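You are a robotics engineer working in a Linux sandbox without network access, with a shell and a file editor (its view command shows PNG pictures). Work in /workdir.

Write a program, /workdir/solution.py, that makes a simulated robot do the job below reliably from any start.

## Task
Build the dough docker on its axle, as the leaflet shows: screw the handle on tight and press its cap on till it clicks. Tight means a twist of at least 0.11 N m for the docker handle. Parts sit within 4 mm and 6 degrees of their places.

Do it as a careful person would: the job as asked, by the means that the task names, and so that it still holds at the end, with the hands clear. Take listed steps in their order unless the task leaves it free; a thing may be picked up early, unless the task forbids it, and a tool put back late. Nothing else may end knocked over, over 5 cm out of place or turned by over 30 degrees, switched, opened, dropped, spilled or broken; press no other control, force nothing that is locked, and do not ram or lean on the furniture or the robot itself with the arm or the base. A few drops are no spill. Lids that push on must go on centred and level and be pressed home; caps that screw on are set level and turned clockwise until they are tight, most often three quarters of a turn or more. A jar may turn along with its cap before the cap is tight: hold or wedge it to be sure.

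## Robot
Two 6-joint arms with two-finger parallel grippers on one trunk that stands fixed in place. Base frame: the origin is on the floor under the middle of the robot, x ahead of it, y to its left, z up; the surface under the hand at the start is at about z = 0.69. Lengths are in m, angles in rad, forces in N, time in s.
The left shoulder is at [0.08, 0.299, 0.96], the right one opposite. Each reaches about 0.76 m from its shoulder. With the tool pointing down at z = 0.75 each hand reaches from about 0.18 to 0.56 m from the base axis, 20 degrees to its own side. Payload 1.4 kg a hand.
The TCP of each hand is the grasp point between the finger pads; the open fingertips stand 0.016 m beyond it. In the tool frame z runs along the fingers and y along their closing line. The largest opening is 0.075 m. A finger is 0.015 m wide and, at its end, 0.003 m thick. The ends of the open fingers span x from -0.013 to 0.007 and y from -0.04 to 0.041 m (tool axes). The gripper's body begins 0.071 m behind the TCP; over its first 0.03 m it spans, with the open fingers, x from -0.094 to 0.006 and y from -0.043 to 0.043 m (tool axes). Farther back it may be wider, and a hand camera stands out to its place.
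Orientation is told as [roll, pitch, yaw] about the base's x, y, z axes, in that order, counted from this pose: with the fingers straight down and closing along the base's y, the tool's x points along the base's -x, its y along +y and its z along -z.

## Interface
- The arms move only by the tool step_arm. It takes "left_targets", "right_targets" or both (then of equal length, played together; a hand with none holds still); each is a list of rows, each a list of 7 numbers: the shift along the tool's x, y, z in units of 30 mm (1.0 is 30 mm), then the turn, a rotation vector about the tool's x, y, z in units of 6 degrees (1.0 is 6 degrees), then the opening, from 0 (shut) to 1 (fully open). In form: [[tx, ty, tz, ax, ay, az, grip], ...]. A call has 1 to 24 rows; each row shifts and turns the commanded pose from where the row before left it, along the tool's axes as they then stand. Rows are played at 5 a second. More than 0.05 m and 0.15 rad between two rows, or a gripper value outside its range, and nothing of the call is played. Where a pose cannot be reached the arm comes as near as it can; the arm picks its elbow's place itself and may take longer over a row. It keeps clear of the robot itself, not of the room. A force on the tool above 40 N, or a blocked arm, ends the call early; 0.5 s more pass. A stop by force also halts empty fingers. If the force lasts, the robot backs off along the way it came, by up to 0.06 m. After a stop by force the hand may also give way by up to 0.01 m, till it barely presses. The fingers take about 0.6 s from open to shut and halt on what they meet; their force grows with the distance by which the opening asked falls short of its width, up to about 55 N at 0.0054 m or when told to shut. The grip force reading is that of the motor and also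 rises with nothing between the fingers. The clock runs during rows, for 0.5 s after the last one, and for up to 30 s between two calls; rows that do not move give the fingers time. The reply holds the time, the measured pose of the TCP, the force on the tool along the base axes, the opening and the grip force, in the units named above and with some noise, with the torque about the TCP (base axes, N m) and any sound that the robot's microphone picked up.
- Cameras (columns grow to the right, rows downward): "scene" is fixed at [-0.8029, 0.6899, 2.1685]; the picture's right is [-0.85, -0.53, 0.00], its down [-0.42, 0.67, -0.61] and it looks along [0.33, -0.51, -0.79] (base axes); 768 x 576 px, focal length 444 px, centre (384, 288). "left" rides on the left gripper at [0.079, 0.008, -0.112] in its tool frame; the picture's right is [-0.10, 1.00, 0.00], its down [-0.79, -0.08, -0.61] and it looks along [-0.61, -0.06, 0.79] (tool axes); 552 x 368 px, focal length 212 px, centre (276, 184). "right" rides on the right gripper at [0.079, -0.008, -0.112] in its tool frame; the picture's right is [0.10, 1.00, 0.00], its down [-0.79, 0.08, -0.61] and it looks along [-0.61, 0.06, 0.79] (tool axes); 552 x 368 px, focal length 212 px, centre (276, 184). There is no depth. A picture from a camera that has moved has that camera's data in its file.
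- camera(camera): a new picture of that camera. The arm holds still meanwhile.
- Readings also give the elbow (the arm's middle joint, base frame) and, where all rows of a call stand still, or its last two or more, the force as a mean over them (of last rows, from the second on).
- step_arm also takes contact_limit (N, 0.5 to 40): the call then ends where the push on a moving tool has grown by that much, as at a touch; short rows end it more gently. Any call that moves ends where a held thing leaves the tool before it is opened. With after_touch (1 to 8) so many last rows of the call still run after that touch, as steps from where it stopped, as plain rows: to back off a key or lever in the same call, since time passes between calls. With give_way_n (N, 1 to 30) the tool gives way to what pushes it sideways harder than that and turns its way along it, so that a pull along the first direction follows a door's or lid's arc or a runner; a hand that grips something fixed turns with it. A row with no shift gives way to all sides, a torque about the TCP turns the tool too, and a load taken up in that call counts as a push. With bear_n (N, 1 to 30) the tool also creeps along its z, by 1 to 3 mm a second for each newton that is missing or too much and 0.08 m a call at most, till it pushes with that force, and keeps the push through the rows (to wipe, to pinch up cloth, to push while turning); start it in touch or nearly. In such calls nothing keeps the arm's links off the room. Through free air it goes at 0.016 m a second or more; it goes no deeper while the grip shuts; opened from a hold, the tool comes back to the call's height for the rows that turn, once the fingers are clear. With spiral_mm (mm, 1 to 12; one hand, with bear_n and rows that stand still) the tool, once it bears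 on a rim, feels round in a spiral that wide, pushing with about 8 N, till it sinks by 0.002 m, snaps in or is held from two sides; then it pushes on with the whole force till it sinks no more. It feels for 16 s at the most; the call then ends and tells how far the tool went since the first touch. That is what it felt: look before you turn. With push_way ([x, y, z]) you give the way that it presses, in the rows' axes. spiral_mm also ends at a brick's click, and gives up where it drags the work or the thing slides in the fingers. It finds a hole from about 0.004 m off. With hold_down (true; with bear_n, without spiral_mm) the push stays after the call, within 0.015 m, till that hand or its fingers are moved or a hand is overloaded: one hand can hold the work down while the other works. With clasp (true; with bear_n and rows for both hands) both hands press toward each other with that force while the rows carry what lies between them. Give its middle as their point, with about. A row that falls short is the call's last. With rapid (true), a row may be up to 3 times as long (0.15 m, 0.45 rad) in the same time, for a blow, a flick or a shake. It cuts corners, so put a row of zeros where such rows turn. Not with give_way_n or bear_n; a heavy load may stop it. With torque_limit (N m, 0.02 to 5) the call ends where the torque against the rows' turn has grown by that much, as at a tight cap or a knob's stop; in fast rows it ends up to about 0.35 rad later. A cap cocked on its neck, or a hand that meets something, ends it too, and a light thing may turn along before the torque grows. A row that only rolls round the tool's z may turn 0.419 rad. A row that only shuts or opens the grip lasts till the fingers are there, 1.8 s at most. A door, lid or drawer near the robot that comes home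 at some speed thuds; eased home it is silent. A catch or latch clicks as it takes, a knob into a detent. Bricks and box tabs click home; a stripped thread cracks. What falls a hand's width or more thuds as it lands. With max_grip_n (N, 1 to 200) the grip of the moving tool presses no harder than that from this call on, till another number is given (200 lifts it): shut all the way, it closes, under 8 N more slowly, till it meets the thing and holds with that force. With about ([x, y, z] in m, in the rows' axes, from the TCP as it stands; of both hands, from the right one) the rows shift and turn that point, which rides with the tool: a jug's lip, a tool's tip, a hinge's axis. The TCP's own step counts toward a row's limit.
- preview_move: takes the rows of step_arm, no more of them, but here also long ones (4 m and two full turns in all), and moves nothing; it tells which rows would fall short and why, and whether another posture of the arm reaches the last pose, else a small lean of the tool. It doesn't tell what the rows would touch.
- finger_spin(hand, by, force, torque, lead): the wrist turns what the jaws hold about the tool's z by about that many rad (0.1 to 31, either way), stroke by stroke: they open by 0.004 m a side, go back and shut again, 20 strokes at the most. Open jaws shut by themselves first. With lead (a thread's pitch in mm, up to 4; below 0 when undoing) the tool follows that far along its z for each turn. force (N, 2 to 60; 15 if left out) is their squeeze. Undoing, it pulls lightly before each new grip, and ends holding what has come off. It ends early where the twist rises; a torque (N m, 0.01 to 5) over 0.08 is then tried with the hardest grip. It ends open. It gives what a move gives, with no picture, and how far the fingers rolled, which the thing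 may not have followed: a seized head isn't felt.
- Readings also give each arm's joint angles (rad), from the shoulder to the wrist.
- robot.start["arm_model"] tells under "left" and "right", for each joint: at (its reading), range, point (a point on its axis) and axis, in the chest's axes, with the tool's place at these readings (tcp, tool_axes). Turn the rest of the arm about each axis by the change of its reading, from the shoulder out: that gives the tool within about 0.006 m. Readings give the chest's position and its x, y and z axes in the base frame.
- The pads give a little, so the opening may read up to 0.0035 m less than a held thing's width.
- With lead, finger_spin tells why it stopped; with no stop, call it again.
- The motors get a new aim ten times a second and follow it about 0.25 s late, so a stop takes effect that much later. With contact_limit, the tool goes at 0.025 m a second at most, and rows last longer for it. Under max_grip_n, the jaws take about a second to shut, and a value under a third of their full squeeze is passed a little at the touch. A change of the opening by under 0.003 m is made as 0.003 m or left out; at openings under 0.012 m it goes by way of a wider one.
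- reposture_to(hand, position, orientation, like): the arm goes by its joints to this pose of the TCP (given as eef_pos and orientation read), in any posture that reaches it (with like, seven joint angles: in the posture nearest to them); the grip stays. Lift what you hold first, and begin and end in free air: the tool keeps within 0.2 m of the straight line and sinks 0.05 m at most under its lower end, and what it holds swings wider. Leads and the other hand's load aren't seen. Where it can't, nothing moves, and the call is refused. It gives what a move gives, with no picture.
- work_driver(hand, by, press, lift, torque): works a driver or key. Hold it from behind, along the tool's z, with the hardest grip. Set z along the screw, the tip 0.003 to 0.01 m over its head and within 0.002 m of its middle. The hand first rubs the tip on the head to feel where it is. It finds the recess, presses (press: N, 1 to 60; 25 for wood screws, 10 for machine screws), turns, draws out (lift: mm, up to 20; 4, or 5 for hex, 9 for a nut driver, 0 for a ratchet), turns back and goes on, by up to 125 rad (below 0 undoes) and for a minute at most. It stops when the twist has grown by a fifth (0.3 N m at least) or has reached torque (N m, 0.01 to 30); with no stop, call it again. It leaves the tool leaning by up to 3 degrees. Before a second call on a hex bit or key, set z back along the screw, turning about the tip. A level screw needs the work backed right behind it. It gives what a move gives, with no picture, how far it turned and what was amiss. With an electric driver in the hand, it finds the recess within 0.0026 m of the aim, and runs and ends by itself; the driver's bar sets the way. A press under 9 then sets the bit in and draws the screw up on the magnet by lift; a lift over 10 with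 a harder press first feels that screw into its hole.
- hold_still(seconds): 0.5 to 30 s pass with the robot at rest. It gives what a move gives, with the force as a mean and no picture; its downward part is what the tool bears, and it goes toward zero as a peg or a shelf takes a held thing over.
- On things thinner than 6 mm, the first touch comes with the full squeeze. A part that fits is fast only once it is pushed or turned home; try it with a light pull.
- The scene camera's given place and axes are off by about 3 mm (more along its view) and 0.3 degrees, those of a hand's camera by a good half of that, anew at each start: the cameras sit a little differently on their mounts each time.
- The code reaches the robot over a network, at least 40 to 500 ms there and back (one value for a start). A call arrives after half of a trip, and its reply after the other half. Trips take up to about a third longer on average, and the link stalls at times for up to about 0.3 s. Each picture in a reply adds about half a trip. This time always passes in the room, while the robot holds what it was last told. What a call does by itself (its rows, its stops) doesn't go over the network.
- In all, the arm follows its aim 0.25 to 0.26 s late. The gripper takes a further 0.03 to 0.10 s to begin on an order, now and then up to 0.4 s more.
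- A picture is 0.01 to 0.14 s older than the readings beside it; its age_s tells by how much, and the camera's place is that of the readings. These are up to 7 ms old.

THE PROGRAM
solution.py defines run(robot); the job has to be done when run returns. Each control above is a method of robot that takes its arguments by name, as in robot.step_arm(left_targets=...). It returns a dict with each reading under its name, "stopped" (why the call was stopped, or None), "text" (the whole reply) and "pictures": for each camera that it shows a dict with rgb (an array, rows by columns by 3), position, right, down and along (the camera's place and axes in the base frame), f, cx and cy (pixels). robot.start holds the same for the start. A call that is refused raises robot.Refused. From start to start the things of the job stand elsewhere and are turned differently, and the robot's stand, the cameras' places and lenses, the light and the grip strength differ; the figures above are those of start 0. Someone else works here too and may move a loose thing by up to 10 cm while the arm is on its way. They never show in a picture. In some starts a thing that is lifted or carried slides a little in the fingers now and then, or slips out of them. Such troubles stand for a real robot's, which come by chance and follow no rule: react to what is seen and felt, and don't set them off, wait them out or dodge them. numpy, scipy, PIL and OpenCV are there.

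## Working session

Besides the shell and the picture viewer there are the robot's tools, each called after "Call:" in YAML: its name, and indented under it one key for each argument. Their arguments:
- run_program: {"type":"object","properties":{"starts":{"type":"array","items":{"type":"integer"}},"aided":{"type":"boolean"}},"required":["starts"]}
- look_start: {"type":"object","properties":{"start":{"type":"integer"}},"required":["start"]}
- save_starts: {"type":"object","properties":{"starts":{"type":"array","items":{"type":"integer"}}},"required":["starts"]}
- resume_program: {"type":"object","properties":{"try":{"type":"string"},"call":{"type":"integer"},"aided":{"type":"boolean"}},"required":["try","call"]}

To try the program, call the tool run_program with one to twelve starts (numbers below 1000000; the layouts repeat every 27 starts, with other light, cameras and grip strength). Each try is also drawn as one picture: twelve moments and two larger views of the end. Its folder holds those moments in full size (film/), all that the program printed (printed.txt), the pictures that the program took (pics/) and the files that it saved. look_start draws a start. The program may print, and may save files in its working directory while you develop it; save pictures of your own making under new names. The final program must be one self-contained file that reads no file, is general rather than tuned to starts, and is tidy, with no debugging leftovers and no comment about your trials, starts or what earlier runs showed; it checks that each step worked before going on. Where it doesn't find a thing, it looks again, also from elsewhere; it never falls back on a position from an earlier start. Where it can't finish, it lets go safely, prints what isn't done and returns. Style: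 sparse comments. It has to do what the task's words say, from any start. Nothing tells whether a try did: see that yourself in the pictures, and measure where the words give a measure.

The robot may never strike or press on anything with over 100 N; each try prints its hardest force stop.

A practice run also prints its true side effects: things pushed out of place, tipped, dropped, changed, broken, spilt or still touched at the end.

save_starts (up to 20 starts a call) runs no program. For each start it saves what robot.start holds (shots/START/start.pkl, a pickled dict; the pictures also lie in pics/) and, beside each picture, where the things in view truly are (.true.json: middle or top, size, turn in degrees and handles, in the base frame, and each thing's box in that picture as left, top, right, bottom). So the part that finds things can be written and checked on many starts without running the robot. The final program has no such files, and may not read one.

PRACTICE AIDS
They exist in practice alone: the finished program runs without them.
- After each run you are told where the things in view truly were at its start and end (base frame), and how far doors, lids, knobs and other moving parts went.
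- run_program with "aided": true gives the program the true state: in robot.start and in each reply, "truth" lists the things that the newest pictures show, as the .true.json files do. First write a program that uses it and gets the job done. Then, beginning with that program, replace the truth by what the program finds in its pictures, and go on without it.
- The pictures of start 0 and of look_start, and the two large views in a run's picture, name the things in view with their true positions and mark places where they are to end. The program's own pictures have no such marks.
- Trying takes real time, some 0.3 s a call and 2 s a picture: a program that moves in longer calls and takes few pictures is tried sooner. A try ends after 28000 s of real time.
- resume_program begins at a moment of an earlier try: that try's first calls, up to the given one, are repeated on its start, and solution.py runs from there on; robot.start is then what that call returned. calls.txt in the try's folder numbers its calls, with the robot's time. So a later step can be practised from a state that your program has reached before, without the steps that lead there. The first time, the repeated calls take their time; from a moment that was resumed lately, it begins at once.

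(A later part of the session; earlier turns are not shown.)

```bash
cd /workdir; cat /tmp/o1.txt /tmp/o2.txt | sed "s/[{}':,]//g" | cut -c10-170 | awk '{printf "%s %s %s %s w%s s%s f%s c%s %s %s;  ", $1,$3,$10,$11,$19,$21,$23,$25,$27,$28} NR%3==0{print ""}'; echo; for x in 75:889 75:897 56:935 80:825 74:462 73:601; do s=${x%:*}; n=${x#*:}; echo == $x; grep -B5 -A2 "^\[$n\] TROUBLE" runs/037_start$s/notes.txt | grep -v " land \|solid block"| cut -c1-170 | sed 's/  */ /g'; done
```

```text
29 4+5 10+0 12+0 w7 s6 f2 c1 [] rms;  32 2+3 8+0 9+0 w7 s6 f2 c0 [] rms;  34 3+6 8+1 12+0 w7 s6 f2 c1 [] rms;  
38 6+1 9+0 8+0 w7 s6 f2 c1 [] rms;  41 4+3 7+3 11+0 w7 s6 f2 c1 [] rms;  43 4+3 8+0 11+0 w7 s6 f2 c1 [] rms;  
35 5+0 9+0 4+1 w6 s6 f2 c1 [] rms;  39 5+1 8+0 6+0 w5 s6 f2 c1 [] rms;  46 6+0 8+0 6+1 w7 s6 f2 c1 [] rms;  
48 4+4 8+1 10+1 w6 s6 f2 c1 [] rms;  50 7+1 6+0 9+0 w7 s6 f2 c1 [] rms;  52 3+5 9+0 10+0 w7 s6 f2 c1 [] rms;  
12 6+0 8+0 8+0 w5 s6 f2 c1 [] rms;  20 5+1 8+0 8+0 w7 s6 f2 c1 [] rms;  3 4+4 7+0 11+0 w7 s6 f2 c1 [] rms;  
7 4+5 8+1 12+0 w7 s6 f2 c1 [] rms;  13 4+5 6+0 11+1 w7 s6 f2 c1 [] rms;  9 5+2 8+0 9+0 w7 s6 f2 c1 [] rms;  
15 4+4 9+0 11+0 w7 s6 f2 c1 [] rms;  18 4+1 8+0 9+0 w7 s6 f2 c1 [] rms;  24 5+2 8+0 10+0 w7 s6 f3 c1 [] rms;  
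66 6+0 8+0 6+0 w5 s6 f2 c1 [] rms;  59 2+3 8+0 10+0 w7 s6 f2 c1 [] rms;  75 4+4 8+1 11+1 w6 s6 f2 c1 [] rms;  
93 5+1 7+0 6+0 w5 s6 f2 c1 [] rms;  31 5+4 9+0 10+1 w7 s6 f2 c1 [] rms;  33 2+2 5+1 9+1 w7 s6 f2 c1 [] rms;  
36 5+2 8+0 9+0 w7 s6 f2 c1 [] rms;  40 4+5 6+0 11+1 w7 s6 f2 c1 [] rms;  42 4+4 9+0 11+0 w7 s6 f2 c1 [] rms;  
45 5+3 8+0 9+0 w7 s6 f2 c1 [] rms;  37 1+4 7+3 9+1 w6 s6 f2 c1 [] rms;  44 5+3 8+0 10+0 w7 s6 f2 c1 [] rms;  
47 5+2 8+0 8+0 w7 s6 f2 c1 [] rms;  49 1+6 7+1 11+0 w7 s6 f2 c1 [] rms;  51 5+2 8+0 10+0 w7 s6 f2 c1 [] rms;  
53 5+2 7+0 10+0 w7 s5 f2 c1 [] rms;  19 6+0 8+0 6+1 w7 s6 f2 c1 [] rms;  8 3+2 9+0 4+1 w6 s6 f2 c1 [] rms;  
5 4+3 8+0 9+0 w8 s6 f2 c1 [(wheel 1;  11 6+1 9+0 8+0 w7 s6 f2 c1 [] rms;  6 5+4 5+0 10+0 w7 s6 f2 c1 [] rms;  
14 4+3 7+3 11+0 w7 s6 f2 c1 [] rms;  16 4+3 8+0 11+0 w7 s6 f2 c1 [] rms;  22 1+5 9+1 12+0 w7 s6 f2 c1 [] rms;  
25 3+3 8+1 8+0 w7 s6 f2 c1 [] rms;  56 4+5 10+0 12+0 w7 s6 f2 c1 [] rms;  62 5+0 9+0 4+1 w6 s6 f2 c1 [] rms;  
74 5+1 8+0 8+0 w7 s6 f2 c1 [] rms;  77 5+3 5+0 7+0 w7 s6 f2 c1 [] rms;  80 5+2 8+0 10+0 w7 s5 f2 c1 [] rms;  

== 75:889
[888] landed [ 0.1723 -1.863 0.6444] tip 1.2 [ 0.7 -1.9 5.9] TRUE flange d=[ 54.6 -56.1 -71.2] yaw -93.0 tilt 0
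[889] target 0.5407 (np.False_, array([-0.7585, 1.1806]))
[889] look right 0 0 
[889] TROUBLE the cap is not where it was
[891] plan cap [ 0.472 -0.1803 0.708 ] 0.0178 ('left', -0.8619, 0.65)
[897] target 0.9138 (False, array([-0.2424, -6.8465]))
== 75:897
[889] look right 0 0 
[889] TROUBLE the cap is not where it was
[891] plan cap [ 0.472 -0.1803 0.708 ] 0.0178 ('left', -0.8619, 0.65)
[897] target 0.9138 (False, array([-0.2424, -6.8465]))
[897] look left 0 0 
[897] TROUBLE the cap is not where it was
[897] search cap [ 0.472 -0.1803 0.702 ]
== 56:935
[932] look left 2 2 1.1223
[932] seated [0.4622 0.0359 0.9424] 0.17 TRUE handle d=[ 3.2 -4.1 0.4] yaw 11.0 tilt 0
[932] plan cap [ 0.4176 -0.0948 0.7079] 0.022 ('left', -0.8349, 0.59)
[935] target 0.7247 (np.True_, array([ 5.0513, 10.6652]))
[935] look left 1 1 1.7889
[935] TROUBLE the cap is not where it was
[935] plan cap [ 0.427 -0.1047 0.7079] 0.022 ('left', -1.1543, 0.59)
[937] target 0.7188 (np.True_, array([-0.3675, -0.0237]))
== 80:825
[822] seated [0.4587 0.1417 0.942 ] 0.3363 TRUE handle d=[-0.3 1.7 0. ] yaw 21.0 tilt 0
[822] plan cap [0.3669 0.0417 0.708 ] 0.022 ('left', -0.6999, 0.38)
[825] target 0.7282 (False, array([ 6.4788, -5.2418]))
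[825] look left 1 1 0.2832
[825] TROUBLE the cap is not where it was
[825] plan cap [0.3801 0.0179 0.7079] 0.022 ('left', -0.7227, 0.38)
== 74:462
[451] touch -1.3057
[461] landed [0.3028 0.3891 3.732 ] tip -1.5 [-0.9 -2.8 4.3] TRUE wheel d=[-7.3 0.8 -0.6] yaw -92.0 tilt 0
[462] target 0.5897 (False, array([0.2795, 0.0863]))
[462] look right 0 0 
[462] TROUBLE the wheel is not where it was
[464] search wheel [0.2489 0.2084 0.702 ]
[469] new wheel [0.2489 0.208 0.7065] 0.4934
== 73:601
[599] shut 0.0389 [ 2.6599 -0.4873 1.4674] [-0.5 0.6 5.6]
[601] held 0.5893 [-0.055 -0.3623 0. ] 0.0 0.2618 w 0.0389 TRUE flange d=[-4.5 -6.3 -0.6] yaw -90.0 tilt 1
[601] middle left -0.1457
[601] look left 1 1 0.2775
[601] TROUBLE no clear way
[601] put [0.3608 0.0108 0.7065] -0.766 0.022
[604] held 0.5231 [0.0142 0.0496 0. ] 0.0 0.2618 w 0.0389 TRUE flange d=[-6.7 -7.8 -0.5] yaw -63.0 tilt 1
```

```bash
cd /workdir/dev; wc -l *.py; cat mk.sh mkfinal.sh; cat job.py
```

```text
   401 core.py
   345 core_v2.py
   369 core_v3.py
   382 core_v5.py
   388 core_v6.py
   400 core_v7.py
    17 crops.py
    21 e1.py
    28 e2.py
    43 e3.py
    29 e4.py
    47 harness.py
   979 job.py
   603 job_v1.py
   661 job_v2.py
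   672 job_v3.py
   754 job_v4.py
   812 job_v5.py
   901 job_v6.py
   914 job_v7.py
   964 job_v8.py
    68 lib0.py
   226 map.py
   220 map_v7.py
    17 mont.py
    15 pics.py
    30 rec.py
    34 replay.py
   144 room.py
   124 room_v3.py
   118 solid.py
   117 solid_v7.py
   242 vis.py
    95 vis0.py
   201 vis1.py
   240 vis_v3.py
   132 x1.py
    16 x10.py
   117 x1b.py
    25 x2.py
    95 x3.py
    40 x4.py
    28 x5.py
    31 x6.py
    25 x7.py
    28 x8.py
    57 x9.py
 12215 total
#!/bin/bash
cd /workdir/dev; cat core.py map.py vis.py solid.py room.py rec.py "$@" > ../solution.py; python3 -m py_compile ../solution.py
#!/bin/bash
cd /workdir/dev; cat core.py map.py vis.py solid.py room.py job.py | grep -v '#D$' > ../solution.py; python3 -m py_compile ../solution.py


STACK = ['flange'] + ['wheel', 'spacer'] * 6 + ['wheel', 'flange']
# Opening that the fingers read round each thing, and where it lies between them.
WIDTHS = {'wheel': 0.0328, 'flange': 0.0385, 'spacer': 0.0248, 'cap': 0.0245, 'handle': 0.0253}
PINCH, CLASP = np.array([0.0005, 0, 0.0135]), np.array([-0.004, 0, 0.0])
PERIODS = {'wheel': PIN_PITCH, 'handle': np.pi / 2, 'mounted': np.pi / 2}
SEATED, CROWN = TIP - 0.007, SHOULDER + 0.07
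FINGERTIPS, TWIST = np.array([0.003, 0, 0.017]), 0.18
# How far off the axis a thing rests on its rim.
RIMS = {'flange': 0.011, 'handle': 0.0075, 'cap': 0.0045}
LIFT = 0.055 * UP
ROOMY, SNUG, TIGHT, BARELY = 0.016, 0.011, 0.007, 0.003


def half(kind):
    return 0.035 if kind == 'handle' else SHAPES[kind][2] / 2


def radius_of(kind):
    return 0.018 if kind == 'handle' else reach_of(kind)


def opening(kind):
    return {'wheel': 0.0405, 'cap': 0.047, 'handle': 0.052}.get(kind) or WIDTHS[kind] + 0.013


def grip_point(kind, on_side=False):
    return CLASP if kind == 'handle' and not on_side else PINCH


def snap(kind, yaw, spin):
    """The nearest yaw at which the fingers meet a wheel between its pins, or the handle on its flats."""
    if kind not in PERIODS:
        return yaw
    return yaw + wrap(spin + (kind == 'wheel') * PIN_PITCH / 2 - yaw, PERIODS[kind])


def hook(mark, way):
    """Where the shut fingertips go, from a thing's middle, to move it this way: behind it, or at its bore's back edge."""
    way, normal = way / norm(way), mark.up[:, 2]
    if mark.on_side:
        return -0.022 * way + 0.45 * radius_of(mark.kind) * UP
    if mark.kind == 'cap':
        return -0.026 * way - 0.001 * UP
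    return half(mark.kind) * normal - (0.002 if normal[2] > 0.99 else 0.004) * (way - normal * (way @ normal))


class Held:
    """A thing in the fingers: its middle and axes in the tool's frame, with its x along the hand's heading."""

    def __init__(self, kind, p, axes):
        self.kind, self.p, self.axes, self.first, self.upturned = kind, p, axes, None, False

    def balls(self):
        ends = (-0.02, 0.02) if self.kind == 'handle' else (0.0,)
        return np.array([[*(self.p + z * self.axes[:, 2]), radius_of(self.kind)] for z in ends])

    def hull(self):
        return self.p + circle(radius_of(self.kind) + 0.003, (-half(self.kind) - 0.002, half(self.kind) + 0.002)) @ self.axes.T

    def lean(self):
        return np.arctan2(-self.axes[0, 2], -self.axes[2, 2])

    def safe_lean(self):
        return np.clip(self.lean(), *((-0.8, 0.85) if self.kind == 'handle' else (-0.65, 0.72)))

    def carry(self, p, yaw):
        """The tool pose that holds the thing level at p, as far as the hand can lean."""
        R = rot([0, 0, yaw]) @ self.axes.T @ rot([0, self.lean() - self.safe_lean(), 0])
        return p - R @ self.p, R


class Eyes:
    """Finds the things and keeps the map of them up to date."""

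    SURVEY = [(0.35, 0.27, 1.0, 0, 0.15), (0.1, 0.36, 0.99, 0.4, 0.4), (-0.3, 0.25, 0.98, -0.3, 0.05), (-0.45, 0.36, 0.99, 0.4, 0.4),
              (-0.85, 0.3, 1.0, -0.2, 0.2), (-0.8, 0.4, 1.0, 0.5, 0.45), (-0.4, 0.33, 0.99, -0.6, 0.35)]

    def __init__(self, arms, room):
        self.arms, self.room, self.map = arms, room, Map(arms)
        self.tip, self.top, self.last = None, COLLAR, None

    def axis(self, z):
        return np.r_[self.tip.p[:2], z]

    def tumbled(self, kind):
        return any(kind in arm.dropped for arm in self.arms)

    def solid(self, picture, mark, turning=False):
        shown = picture.shows(mark.p) and norm(mark.p - picture.p) < 0.5
        for reach in (0.008, 0.025)[:shown * (1 if mark.hits else 2)]:
            find = Outline(picture, mark.kind, mark.p, mark.up, reach, mark.spin, turning)
            self.note('   solid', mark.kind, find.misfit, find.uv - picture.pixels(mark.p))  #D
            if find.misfit < (0.5 if mark.kind in PERIODS else 0.42):
                return [find]
        return []

    def look(self, arm, target=None, most=6):
        """Take a picture, fit the map to it and return what it shows of each mark."""
        picture = arm.shoot()
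        finds, block = [], self.room.block
        if arm.held:
            self.inspect(arm, picture)
            picture.hide(picture.tcp + arm.held.hull() @ picture.tool.T)
        if self.tip:
            finds += self.solid(picture, self.tip, self.tip is target)
            if self.tip.kind == 'mounted':
                picture.hide(self.axis(0) + circle(0.02, (SHOULDER, CROWN + 0.012)))
            if self.top > COLLAR:
                picture.hide(self.axis(0) + circle(PIN_RADIUS + 0.003, (COLLAR - 0.002, self.top + 0.002)))
            finds += self.solid(picture, block)
            picture.hide(self.axis(0) + circle(0.008, (BLOCK, TIP + 0.002)))
            picture.hide(block.p + square(0.039, 0.001, (0.001, -0.043)) @ rot([0, 0, block.spin]).T)
        for mark in self.map.marks:
            if mark.here and (mark.kind == 'handle' or mark.on_side):
                finds += self.solid(picture, mark, mark is target)
                if mark.kind in SHAPES:
                    picture.hide(mark.p + circle(radius_of(mark.kind), (-0.015, 0.015)))
        parts, aimed = find_parts(picture, most, target.p if target else None), None
        if target and target.kind in SHAPES and not target.on_side:
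            find = Find(picture, target.kind, target.p, target.up, reach=0.009)
            rivals = [f for f in parts if norm(f.p - find.p) < 0.02]
            self.note('   target', find.misfit, find.misfit < 5 and (find.plausible(0.88), find.uv - picture.pixels(target.p)))  #D
            if find.plausible(0.88 if rivals else 1.0, expected=not rivals):
                parts, aimed = [find] + [f for f in parts if f not in rivals], find
        finds += [f for f in parts if self.tip or f.misfit < 0.64]
        pairs, shown = self.map.match(picture, finds), {}
        for i, find in enumerate(finds):
            if i not in pairs and find is aimed and find.misfit < 0.7:
                shown[target], target.spin = find, find.spin
                self.note('   unmatched target')  #D
            elif i not in pairs and find in parts and find.misfit < 0.64 and not self.stray(find):
                pairs[i] = self.map.add(find.kind, find.p)
                self.note('   new', find.kind, find.p, find.misfit)  #D
        for i, mark in pairs.items():
            shown[mark] = finds[i]
            self.map.record(picture, mark, finds[i])
        self.map.keep(picture)
        for old in self.map.pictures[:-3] if self.tip else ():
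            old.forget()
        self.note('look', arm.side, len(finds), len(pairs), picture.error.std() if pairs else '')  #D
        return shown

    def stray(self, find):
        """Whether a find is more likely a dark patch beyond the board."""
        return bool(self.tip) and self.room.inland(find.p) < (0.015 if find.kind == 'cap' else -0.005)

    def inspect(self, arm, picture):
        """Measure how the thing lies in the fingers now."""
        held, p, R = arm.held, picture.tcp, picture.tool
        if held.upturned or held.kind == 'cap' and norm(p + R @ held.p - self.axis(CROWN)) < 0.025:
            return
        if held.kind == 'handle':
            start, axes = held.first or (held.p, held.axes)
            for reach in (0.02, 0.035):
                find = Outline(picture, 'handle', p + R @ start, R @ axes, reach, hinge=R[:, 1])
                if find.misfit < 0.48:
                    break
        else:
            find = Find(picture, held.kind, p + R @ held.p, R @ held.axes, spin=PIN_PITCH / 2)
        self.note('   held', find.misfit, ((find.p - p) @ R - held.p) @ held.axes * 1e3, turn_of(held.axes.T @ R.T @ find.up)[1], find.spin, 'w', arm.width, self.truth(find.p))  #D
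        if find.misfit > 0.93:
            return
        held.p, held.axes = (find.p - p) @ R, R.T @ find.up
        if held.kind == 'wheel':
            held.axes = held.axes @ rot([0, 0, wrap(find.spin - PIN_PITCH / 2, PIN_PITCH)])
        held.first = held.first or (held.p, held.axes)
        if held.kind in STACK and find.misfit < 0.85:
            # A held part lies midway between the fingers, which tells where they are before the camera.
            held.p[1] /= 2
            arm.middle += held.p[1]
            self.note('   middle', arm.side, arm.middle * 1e3)  #D
            picture.place()

    def stacked(self, arm, kind):
        """Whether this part now lies on top of the stack."""
        picture, top = arm.shoot(), self.top + 2 * half(kind)
        if 'spacer' in (kind, self.last):
            rings = [ring[ring @ (picture.p - self.axis(top)) > 0] for ring in (circle(0.009, [0], 24), circle(0.0125, [0], 24) - 0.003 * UP)]
            blue = max(np.mean(picture.warmth_at(self.axis(top if kind == 'spacer' else self.top) + ring) < BLUE) for ring in rings[:1 + (kind == 'spacer')])
            self.note('stacked', kind, blue, self.truth(self.axis(top - half(kind))))  #D
            return (blue > 0.4) == (kind == 'spacer')
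        picture.hide(self.axis(0) + circle(0.0055, (top, TIP)))
        find = Find(picture, kind, self.axis(top - half(kind)), reach=0.003)
        self.note('stacked', kind, find.misfit, (find.p - self.tip.p)[:2] * 1e3, self.truth(self.axis(top - half(kind))))  #D
        return find.misfit < 0.88 and norm((find.p - self.tip.p)[:2]) < 0.005

    def mounted(self, arm, bottom):
        """Whether the handle stands on the axle; from now on it marks the axis."""
        old = self.tip
        self.tip = self.map.add('mounted', self.axis(bottom + 0.035), (0.003, 0.003, 0.001))
        old.here = False
        if self.tip in self.look(arm, self.tip):
            self.room.posts['axle'] = (self.tip.p, 0.018, CROWN + 0.005)
            return True
        self.tip.here, self.tip, old.here = False, old, True
        return False

    def survey(self):
        first = len(self.map.pictures)
        skew = np.random.default_rng(first).uniform(-0.25, 0.25) if first else 0.0
        for arm in self.arms:
            self.room.travel(arm, np.r_[arm.q[0], Room.TUCKED, 1.57, 0])
            self.room.park(arm)
        for arm, side in zip(self.arms, (1, -1)):
            for way, out, z, turn, lean in self.SURVEY:
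                q = arm.solve(np.r_[(arm.base + out * heading(side * way + skew))[:2], z], tool(side * (way + turn), lean))
                if q is not None:
                    self.room.travel(arm, q)
                    self.look(arm, most=40)
            self.room.park(arm)
        self.map.adjust(2)
        pictures = self.map.pictures[first:]
        block = self.locate(pictures, 'block', *scan(pictures, 'rod', BLOCK, circle(0.03, [0], 6)))
        self.tip = block and self.locate(pictures, 'tip', np.r_[block.p[:2], TIP], 1.0)
        if not self.tip:
            raise Trouble('the axle was not found')
        self.room.block = block
        self.room.posts['axle'] = (self.tip.p, 0.012, TIP)
        for mark in filter(self.stray, self.map.marks):
            mark.here = False
        self.find_handle(pictures)

    def locate(self, pictures, kind, p, score, up=np.eye(3), spin=0.0):
        """A new mark for a solid, if the pictures agree on it."""
        finds = [(picture, Outline(picture, kind, p, up, 0.008, spin, kind != 'tip'))
                 for picture in pictures if score > 0.05 and picture.shows(p) and norm(p - picture.p) < 0.55]
        self.note('locate', kind, p, score, [(round(float(f.misfit), 2), *map(float, (f.p - p)[:2].round(3))) for _, f in finds])  #D
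        finds = [(picture, f) for picture, f in finds if f.misfit < (0.5 if kind == 'handle' and up is not ON_SIDE else 0.43)]
        if len(finds) < 2:
            return None
        mark = self.map.add(kind, p)
        for picture, find in finds:
            self.map.record(picture, mark, find)
        mark.up, mark.spin = up, spin + np.angle(sum(np.exp(4j * (f.spin - spin)) for _, f in finds)) / 4
        self.map.adjust(3)
        return mark

    def taken(self):
        return [(m.p, 0.06 if m.kind == 'block' else 0.022) for m in self.map.marks if m.here]

    def find_handle(self, pictures):
        mark = self.locate(pictures, 'handle', *scan(pictures, 'handle', BOARD + 0.035, np.outer([-0.025, 0, 0.02], UP), self.taken()))
        if mark:
            self.room.posts['handle'] = (mark.p, 0.018, BOARD + 0.07)

    def find_on_side(self, pictures, kind):
        """Mark a part that stands on its rim, or the handle where it lies; its metal foot tells which way round."""
        high, tries = WIDTHS[kind] / 2, []
        for spin in np.arange(12 if kind == 'handle' else 6) * np.pi / 6:
            plain = 0.9 * high * UP - 0.033 * heading(spin) * (kind == 'handle')
            p, score = scan(pictures, kind, BOARD + high, circle(0.05, [-high], 12), self.taken(), rot([0, 0, spin]) @ ON_SIDE, plain)
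            tries.append((p, score * (self.room.inland(p) > 0), ON_SIDE, spin))
        mark = self.locate(pictures, kind, *max(tries, key=lambda t: t[1]))
        if mark: self.note('   on side', kind, mark.p, np.degrees(mark.spin), self.truth(mark.p))  #D
        if mark and kind == 'handle':
            self.room.posts['handle'] = (mark.p, 0.037, BOARD + 2 * high)

    def hollow(self, p):
        """Whether the last picture shows the recess of a cap that lies at p."""
        picture = self.map.pictures[-1]
        inner, outer = [np.median(picture.colour_at(p + circle(radius, [half('cap')]))) + 3 for radius in (0.003, 0.0102)]
        self.note('   hollow', inner, outer, self.truth(p))  #D
        return inner < 0.77 * outer

    def find_tipped(self, picture):
        """Mark a wheel that hangs over the board's rim, if the picture shows one."""
        block, best = self.room.block, (0.64, None)
        for k in range(4):
            out, along = heading(block.spin + k * np.pi / 2), heading(block.spin + (k + 1) * np.pi / 2)
            (depth, length), up = np.roll(BOARD_HALF, k), rot(0.43 * along)
< truncated lines 326-706 >
...(opening(held.kind))
        self.rise(arm)
        if held.kind == 'handle':
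            self.room.posts['handle'] = (self.staged.p, 0.018, BOARD + 0.07)
        self.sight(arm, self.staged)

    def recount(self):
        """Look for what has gone missing."""
        while self.lost:
            kind, place = self.lost.pop()
            self.eyes.search(kind, self.due[kind], place)

    def choose(self, marks):
        """The best of these things to take, with its plan; None where one had to be slid to a better place first."""
        marks = sorted(marks, key=lambda m: (m.failures, m is not self.staged, m.hits < 3, norm(m.p - self.eyes.tip.p)))
        best = (-1.0,)
        for mark in marks:
            gap, *plan = self.plan(mark)
            best = max(best, (gap, mark, *plan), key=lambda b: b[0])
            if gap > ROOMY:
                break
        for mark in marks:
            if best[0] < SNUG and mark.kind in SHAPES:
                gap, *plan = self.slide_plan(mark)
                self.note('slide plan', mark.p, gap, plan and (plan[0].side, plan[1][:, 2], plan[2]))  #D
                if gap > max(best[0], BARELY):
                    self.slide(mark, *plan)
                    return None
        if best[0] < BARELY:
            raise Trouble(f'a {marks[0].kind} cannot be reached')
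        return best[1:]

    def clear_block(self):
        """While the axle is bare, move away what could not be taken well beside a full one."""
        tip, posts = self.eyes.tip, self.room.posts
        for _ in range(5):
            self.recount()
            posts['stack'] = (tip.p, PIN_RADIUS, CROWN)
            known = [m for kind, count in self.due.items() for m in sorted(self.map.of(kind), key=lambda m: -m.hits)[:count]]
            cramped = [m for m in known if norm((m.p - tip.p)[:2]) < 0.1 and self.plan(m)[0] < SNUG]
            del posts['stack']
            if not cramped:
                break
            plan = self.choose(cramped)
            if plan:
                self.pick(*plan)
                self.put(plan[1])

    def fetch(self, kind):
        """Get a thing of this kind into the left hand; returns the yaw for the work on the axle."""
        for _ in range(5):
            self.recount()
            if not self.eyes.search(kind, 1, self.eyes.tip.p, thorough=True):
                raise Trouble(f'no {kind} was found')
            plan = self.choose(self.map.of(kind))
            if not plan:
                continue
            _, arm, _, lean = plan
            self.pick(*plan)
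            yaw = self.over_axle(arm.held) if arm is self.left else None
            if yaw is not None:
                return yaw
            if arm is self.left and arm.held.lean() < lean == self.lean_for(kind):
                self.shortfall += 0.03
            self.put(arm)
        raise Trouble(f'the {kind} could not be brought to the axle')

    def hover(self, yaw, top, aside):
        """Hold the thing over the axle, so far ahead and to the left of it, with its underside just over this height."""
        arm, eyes, held = self.left, self.eyes, self.left.held
        low, shift = top + half(held.kind) + 0.006, rot([0, 0, yaw]) @ np.r_[aside, 0]
        if norm(arm.place_of(held.p) - eyes.axis(low)) > 0.04:
            self.room.travel(arm, arm.solve(*held.carry(eyes.axis(low + 0.025), yaw)))
        else:
            self.rise(arm, 0.008 * UP)
            arm.move(*held.carry(eyes.axis(low + 0.025), yaw))
        eyes.look(arm)
        arm.move(*held.carry(eyes.axis(low) + shift, yaw), step=0.005)
        eyes.look(arm)
        aim = eyes.axis(top + half(held.kind)) + shift
        arm.centre(held.p, aim, 0.006)
        self.note('hover', aside, eyes.tip.p, self.truth(eyes.axis(0.81)))  #D
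        return aim

    def gauge(self, yaw, top):
        """Rest the held thing's rim on top of the axle; returns the height that the model gives for its underside there."""
        arm, held = self.left, self.left.held
        if arm.sink(held.p, self.hover(yaw, top, (0, RIMS[held.kind]))[2] - 0.009):
            self.map.loosen(self.eyes.tip)
            raise Trouble('the top of the axle was not felt')
        self.trace(arm, 'gauge')  #D
        touch = Touch(arm, held.p - half(held.kind) * held.axes[:, 2], top)
        self.note('gauged', touch.excess()[0] * 1e3)  #D
        if held.kind == 'flange':
            self.map.feel(touch)
        return top + touch.excess()[0]

    def mate(self, yaw, top, depth):
        """Slip the held thing over the top of the axle, at least this deep."""
        arm = self.left
        for aside in ((0, 0), (0.0025, 0), (-0.0025, 0), (0, 0.002), (0, -0.002), (0.005, 0), (-0.005, 0)):
            aim = self.hover(yaw, top, aside) - depth * UP
            free = arm.sink(arm.held.p, aim[2])
            self.trace(arm, 'mate')  #D
            if free:
                return aim
        self.map.loosen(self.eyes.tip)
        raise Trouble(f'the {arm.held.kind} does not go on')

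    def grasp(self, kind):
        """How the left hand means to hold a thing."""
        return Held(kind, grip_point(kind), tool(0, self.lean_for(kind)).T)

    def facing(self, grip):
        yaw = self.over_axle(grip)
        if yaw is None:
            raise Trouble('the hand cannot work on the axle')
        return yaw

    def watch(self, kind, z, turn=0.0):
        """Have the empty left hand stand just before the axle at this height."""
        arm, grip = self.left, self.grasp(kind)
        off = arm.place_of(grip.p) - self.eyes.axis(z)
        if turn or abs(norm(off[:2]) - 0.05) > 0.015 or abs(off[2]) > 0.02:
            yaw = self.facing(grip) + turn
            self.room.park(self.right)
            self.room.travel(arm, arm.solve(*grip.carry(self.eyes.axis(z) - 0.05 * heading(yaw), yaw)))

    def thread(self, yaw):
        """Put the held part over the tip and take it down as far as the hand can follow."""
        arm, held, eyes = self.left, self.left.held, self.eyes
        if eyes.top == COLLAR:
            self.gauge(yaw, TIP)
        aim = np.r_[self.mate(yaw, TIP, 0.01)[:2], max(eyes.top + half(held.kind) + 0.006, TIP - 0.062)]
        R = arm.pose()[1]
        arm.glide(aim - R @ held.p, R, step=0.004, pressing=True)
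        self.note('lower', aim[2], (arm.place_of(held.p) - aim) * 1e3, arm.force)  #D

    def threaded(self, kind, sure):
        eyes = self.eyes
        self.watch(kind, max(eyes.top + 0.025, TIP - 0.047))
        seen, known = eyes.stacked(self.left, kind), len(self.map.of(kind))
        if not (sure and seen) and (eyes.search(kind, max(known + 1, self.due[kind]), eyes.tip.p) or not (sure or seen)):
            return False
        eyes.top, eyes.last = eyes.top + 2 * half(kind), kind
        self.room.posts['stack'] = (eyes.tip.p, PIN_RADIUS, eyes.top)
        return True

    def swing(self, grip, z, yaw, **options):
        """Take the hand round the axle to this yaw; False where the twist stops it."""
        arm = self.left
        path, start = [arm.q], arm.yaw()
        for turn in np.linspace(0, wrap(yaw - start), int(abs(wrap(yaw - start)) / 0.09) + 2)[1:]:
            path.append(arm.solve(*grip.carry(self.eyes.axis(z), start + turn), path[-1]))
            if path[-1] is None:
                raise Trouble('the hand cannot go round the axle')
        return arm.follow(path[1:], rest=2, **options)

    def seat_handle(self, yaw):
        arm = self.left
        aim = self.mate(yaw, self.gauge(yaw, TIP), 0.004)
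        arm.sink(arm.held.p, aim[2] - 0.008)
        self.trace(arm, 'seat')  #D
        self.swing(arm.held, arm.place_of(arm.held.p)[2] - 0.001, yaw - np.pi / 2, pressing=True, torque_limit=TWIST)
        self.note('first stroke', arm.place_of(arm.held.p), arm.yaw(), arm.force, arm.torque)  #D

    def seated(self, kind, _, bottom=SEATED):
        for turn in (0.0, -0.8, -1.4):
            with suppress(Trouble):
                self.watch(kind, bottom + 0.05, turn)
            if self.eyes.mounted(self.left, bottom):
                self.note('seated', self.eyes.tip.p, self.eyes.tip.spin, self.truth(self.eyes.tip.p))  #D
                return True
        return False

    def tighten(self):
        """Turn the handle by quarter turns until the twist stops the hand, and stops a short trial stroke too."""
        arm, eyes, grip = self.left, self.eyes, self.grasp('handle')
        first, z, stops = self.facing(grip), SEATED + 0.034, 0
        yaw = snap('handle', first - np.pi / 4 + 0.15, eyes.tip.spin)
        p, R = grip.carry(eyes.axis(z), yaw)
        arm.grip = opening('handle') / OPENING
        self.room.travel(arm, arm.solve(p - 0.05 * heading(yaw) + 0.015 * UP, R))
        arm.move(p, R)
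        for _ in range(40):
            arm.centre(CLASP, eyes.axis(z), within=0.003)
            arm.jaws(0, max_grip_n=35)
            if abs(arm.width - WIDTHS['handle']) > 0.003:
                raise Trouble('the handle was not gripped well')
            start = arm.yaw()
            goal = start - 0.4 if stops else min(first - np.pi / 2, start - 0.3)
            # A handle that stays behind wedges the jaws apart.
            free = self.swing(grip, z, goal, pressing=True, torque_limit=TWIST) and arm.width < WIDTHS['handle'] + 0.0018
            self.turned += start - arm.yaw()
            stops = 0 if free else stops + 1
            self.note('stroke', start, arm.yaw(), stops, (arm.place_of(CLASP) - eyes.axis(z)) * 1e3, arm.width, arm.force, arm.torque)  #D
            arm.release(opening('handle'))
            if stops >= (2 if self.turned > 6 * np.pi else 4):
                return
            self.swing(grip, z, snap('handle', first - np.pi / 4 + 0.15, arm.yaw()))
        raise Trouble('the handle does not get tight')

    def seat_cap(self, yaw):
        arm = self.left
        self.clicks = arm.clicks
        try:
            self.mate(yaw, self.gauge(yaw, CROWN), 0.003)
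            arm.push(15)
        except Trouble:
            if arm.clicks == self.clicks:
                raise
        self.note('pushed', arm.clicks - self.clicks, arm.place_of(PINCH), arm.force)  #D

    def capped(self, kind, _):
        """Whether the cap has clicked, if need be under a harder push of the fingertips."""
        arm, eyes = self.left, self.eyes
        tips = Held(kind, FINGERTIPS, self.grasp(kind).axes)
        self.room.posts['axle'] = (eyes.tip.p, 0.018, CROWN + 0.006)
        arm.shoot(); self.note('cap', self.truth(self.eyes.axis(CROWN)))  #D
        for force in (15, 19, 23):
            if arm.clicks > self.clicks:
                break
            p, R = tips.carry(eyes.axis(CROWN + 0.012), self.facing(tips))
            arm.grip = 0.0
            self.room.travel(arm, arm.solve(p + 0.02 * UP, R))
            eyes.look(arm)
            arm.move(p, R, step=0.005)
            arm.centre(FINGERTIPS, eyes.axis(CROWN + 0.004), 0.006)
            arm.push(force)
            self.note('pressed', arm.clicks - self.clicks, arm.place_of(FINGERTIPS), arm.force)  #D
            arm.move(p + 0.02 * UP, R)
        return arm.clicks > self.clicks

    def recover(self):
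        """Get both hands empty and into free air."""
        for arm in self.arms:
            p, R = arm.pose()
            close = self.eyes.tip and norm((p - self.eyes.tip.p)[:2]) < 0.035
            if arm.held:
                clear = self.room.posts['axle'][2] + half(arm.held.kind) + 0.025 if close else BOARD + half(arm.held.kind) + 0.04
                if p[2] < clear:
                    self.rise(arm, (clear + 0.013 - p[2]) * UP)
                self.put(arm)
            elif close:
                if arm.grip < 0.01:
                    arm.release(0.052)
                arm.move(p - 0.05 * heading(arm.yaw()) + 0.015 * UP, R)
            elif p[2] < BOARD + 0.06:
                arm.release(arm.width + 0.008 if arm.grip < 0.01 and arm.width > 0.01 else max(arm.width, 0.015))
                self.rise(arm)

    def attempt(self, step, *what):
        """Free the hands and do a step, again where it goes wrong."""
        for _ in range(8):
            try:
                self.recover()
                return step(*what)
            except Trouble as trouble:
                self.note('TROUBLE', trouble)  #D
                last = trouble
                if isinstance(trouble, Dropped):
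                    self.lost.append((trouble.kind, trouble.place))
        raise last

    def bring(self, kind, place):
        """Fetch a thing, place it on the axle and let go; False where it slips out there before that."""
        yaw = self.fetch(kind)
        try:
            place(yaw)
        except Dropped as trouble:
            if norm((trouble.place - self.eyes.tip.p)[:2]) > 0.04:
                raise
            self.note('DROPPED', trouble, self.left.place_of(PINCH))  #D
            return False
        self.left.release(opening(kind))
        return True

    def fit(self, kind, place, check):
        for _ in range(4):
            if self.attempt(check, kind, self.attempt(self.bring, kind, place)):
                self.due[kind] -= 1
                self.todo.pop(0)
                return
            self.note('TROUBLE check failed', kind)  #D
            self.lost.append((kind, self.eyes.tip.p))
        raise Trouble(f'the {kind} does not stay on the axle')

    def build(self):
        self.attempt(self.eyes.survey)
        for m in self.map.marks: self.note('mark', m.kind, m.hits, m.p, m.spin, self.truth(m.p))  #D
        self.lost += [(kind, self.eyes.tip.p) for kind in self.due]
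        with suppress(Trouble):
            self.attempt(self.clear_block)
        self.note('CLEARED')  #D
        for kind in STACK:
            self.fit(kind, self.thread, self.threaded)
        self.fit('handle', self.seat_handle, self.seated)
        self.attempt(self.tighten)
        if not self.attempt(self.seated, 'handle', True, SHOULDER):
            raise Trouble('the handle is not seen on the axle')
        self.todo.pop(0)
        self.fit('cap', self.seat_cap, self.capped)

    def retire(self):
        """Set down what is held and take both hands away."""
        for arm in self.arms:
            try:
                self.attempt(self.room.park, arm)
            except Trouble:
                if arm.held:
                    arm.sink(arm.held.p, BOARD - 0.01)
                    arm.release(OPENING)
                self.attempt(self.room.park, arm)


def run(robot):
    robot = Rec(robot)  #D
    job = Job(robot)
    for stage in (job.build, job.retire):
        try:
            stage()
        except Trouble as trouble:
            print(f'Stopped: {trouble}.')
        except Exception:  #D
            import traceback; robot.note(traceback.format_exc()); print('CRASH')  #D
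    print('Not done: ' + ', '.join(job.todo) + '.' if job.todo else 'The docker is built.')
    robot.note('END', job.todo); robot.save(); print(' ' * 2500)  #D
```

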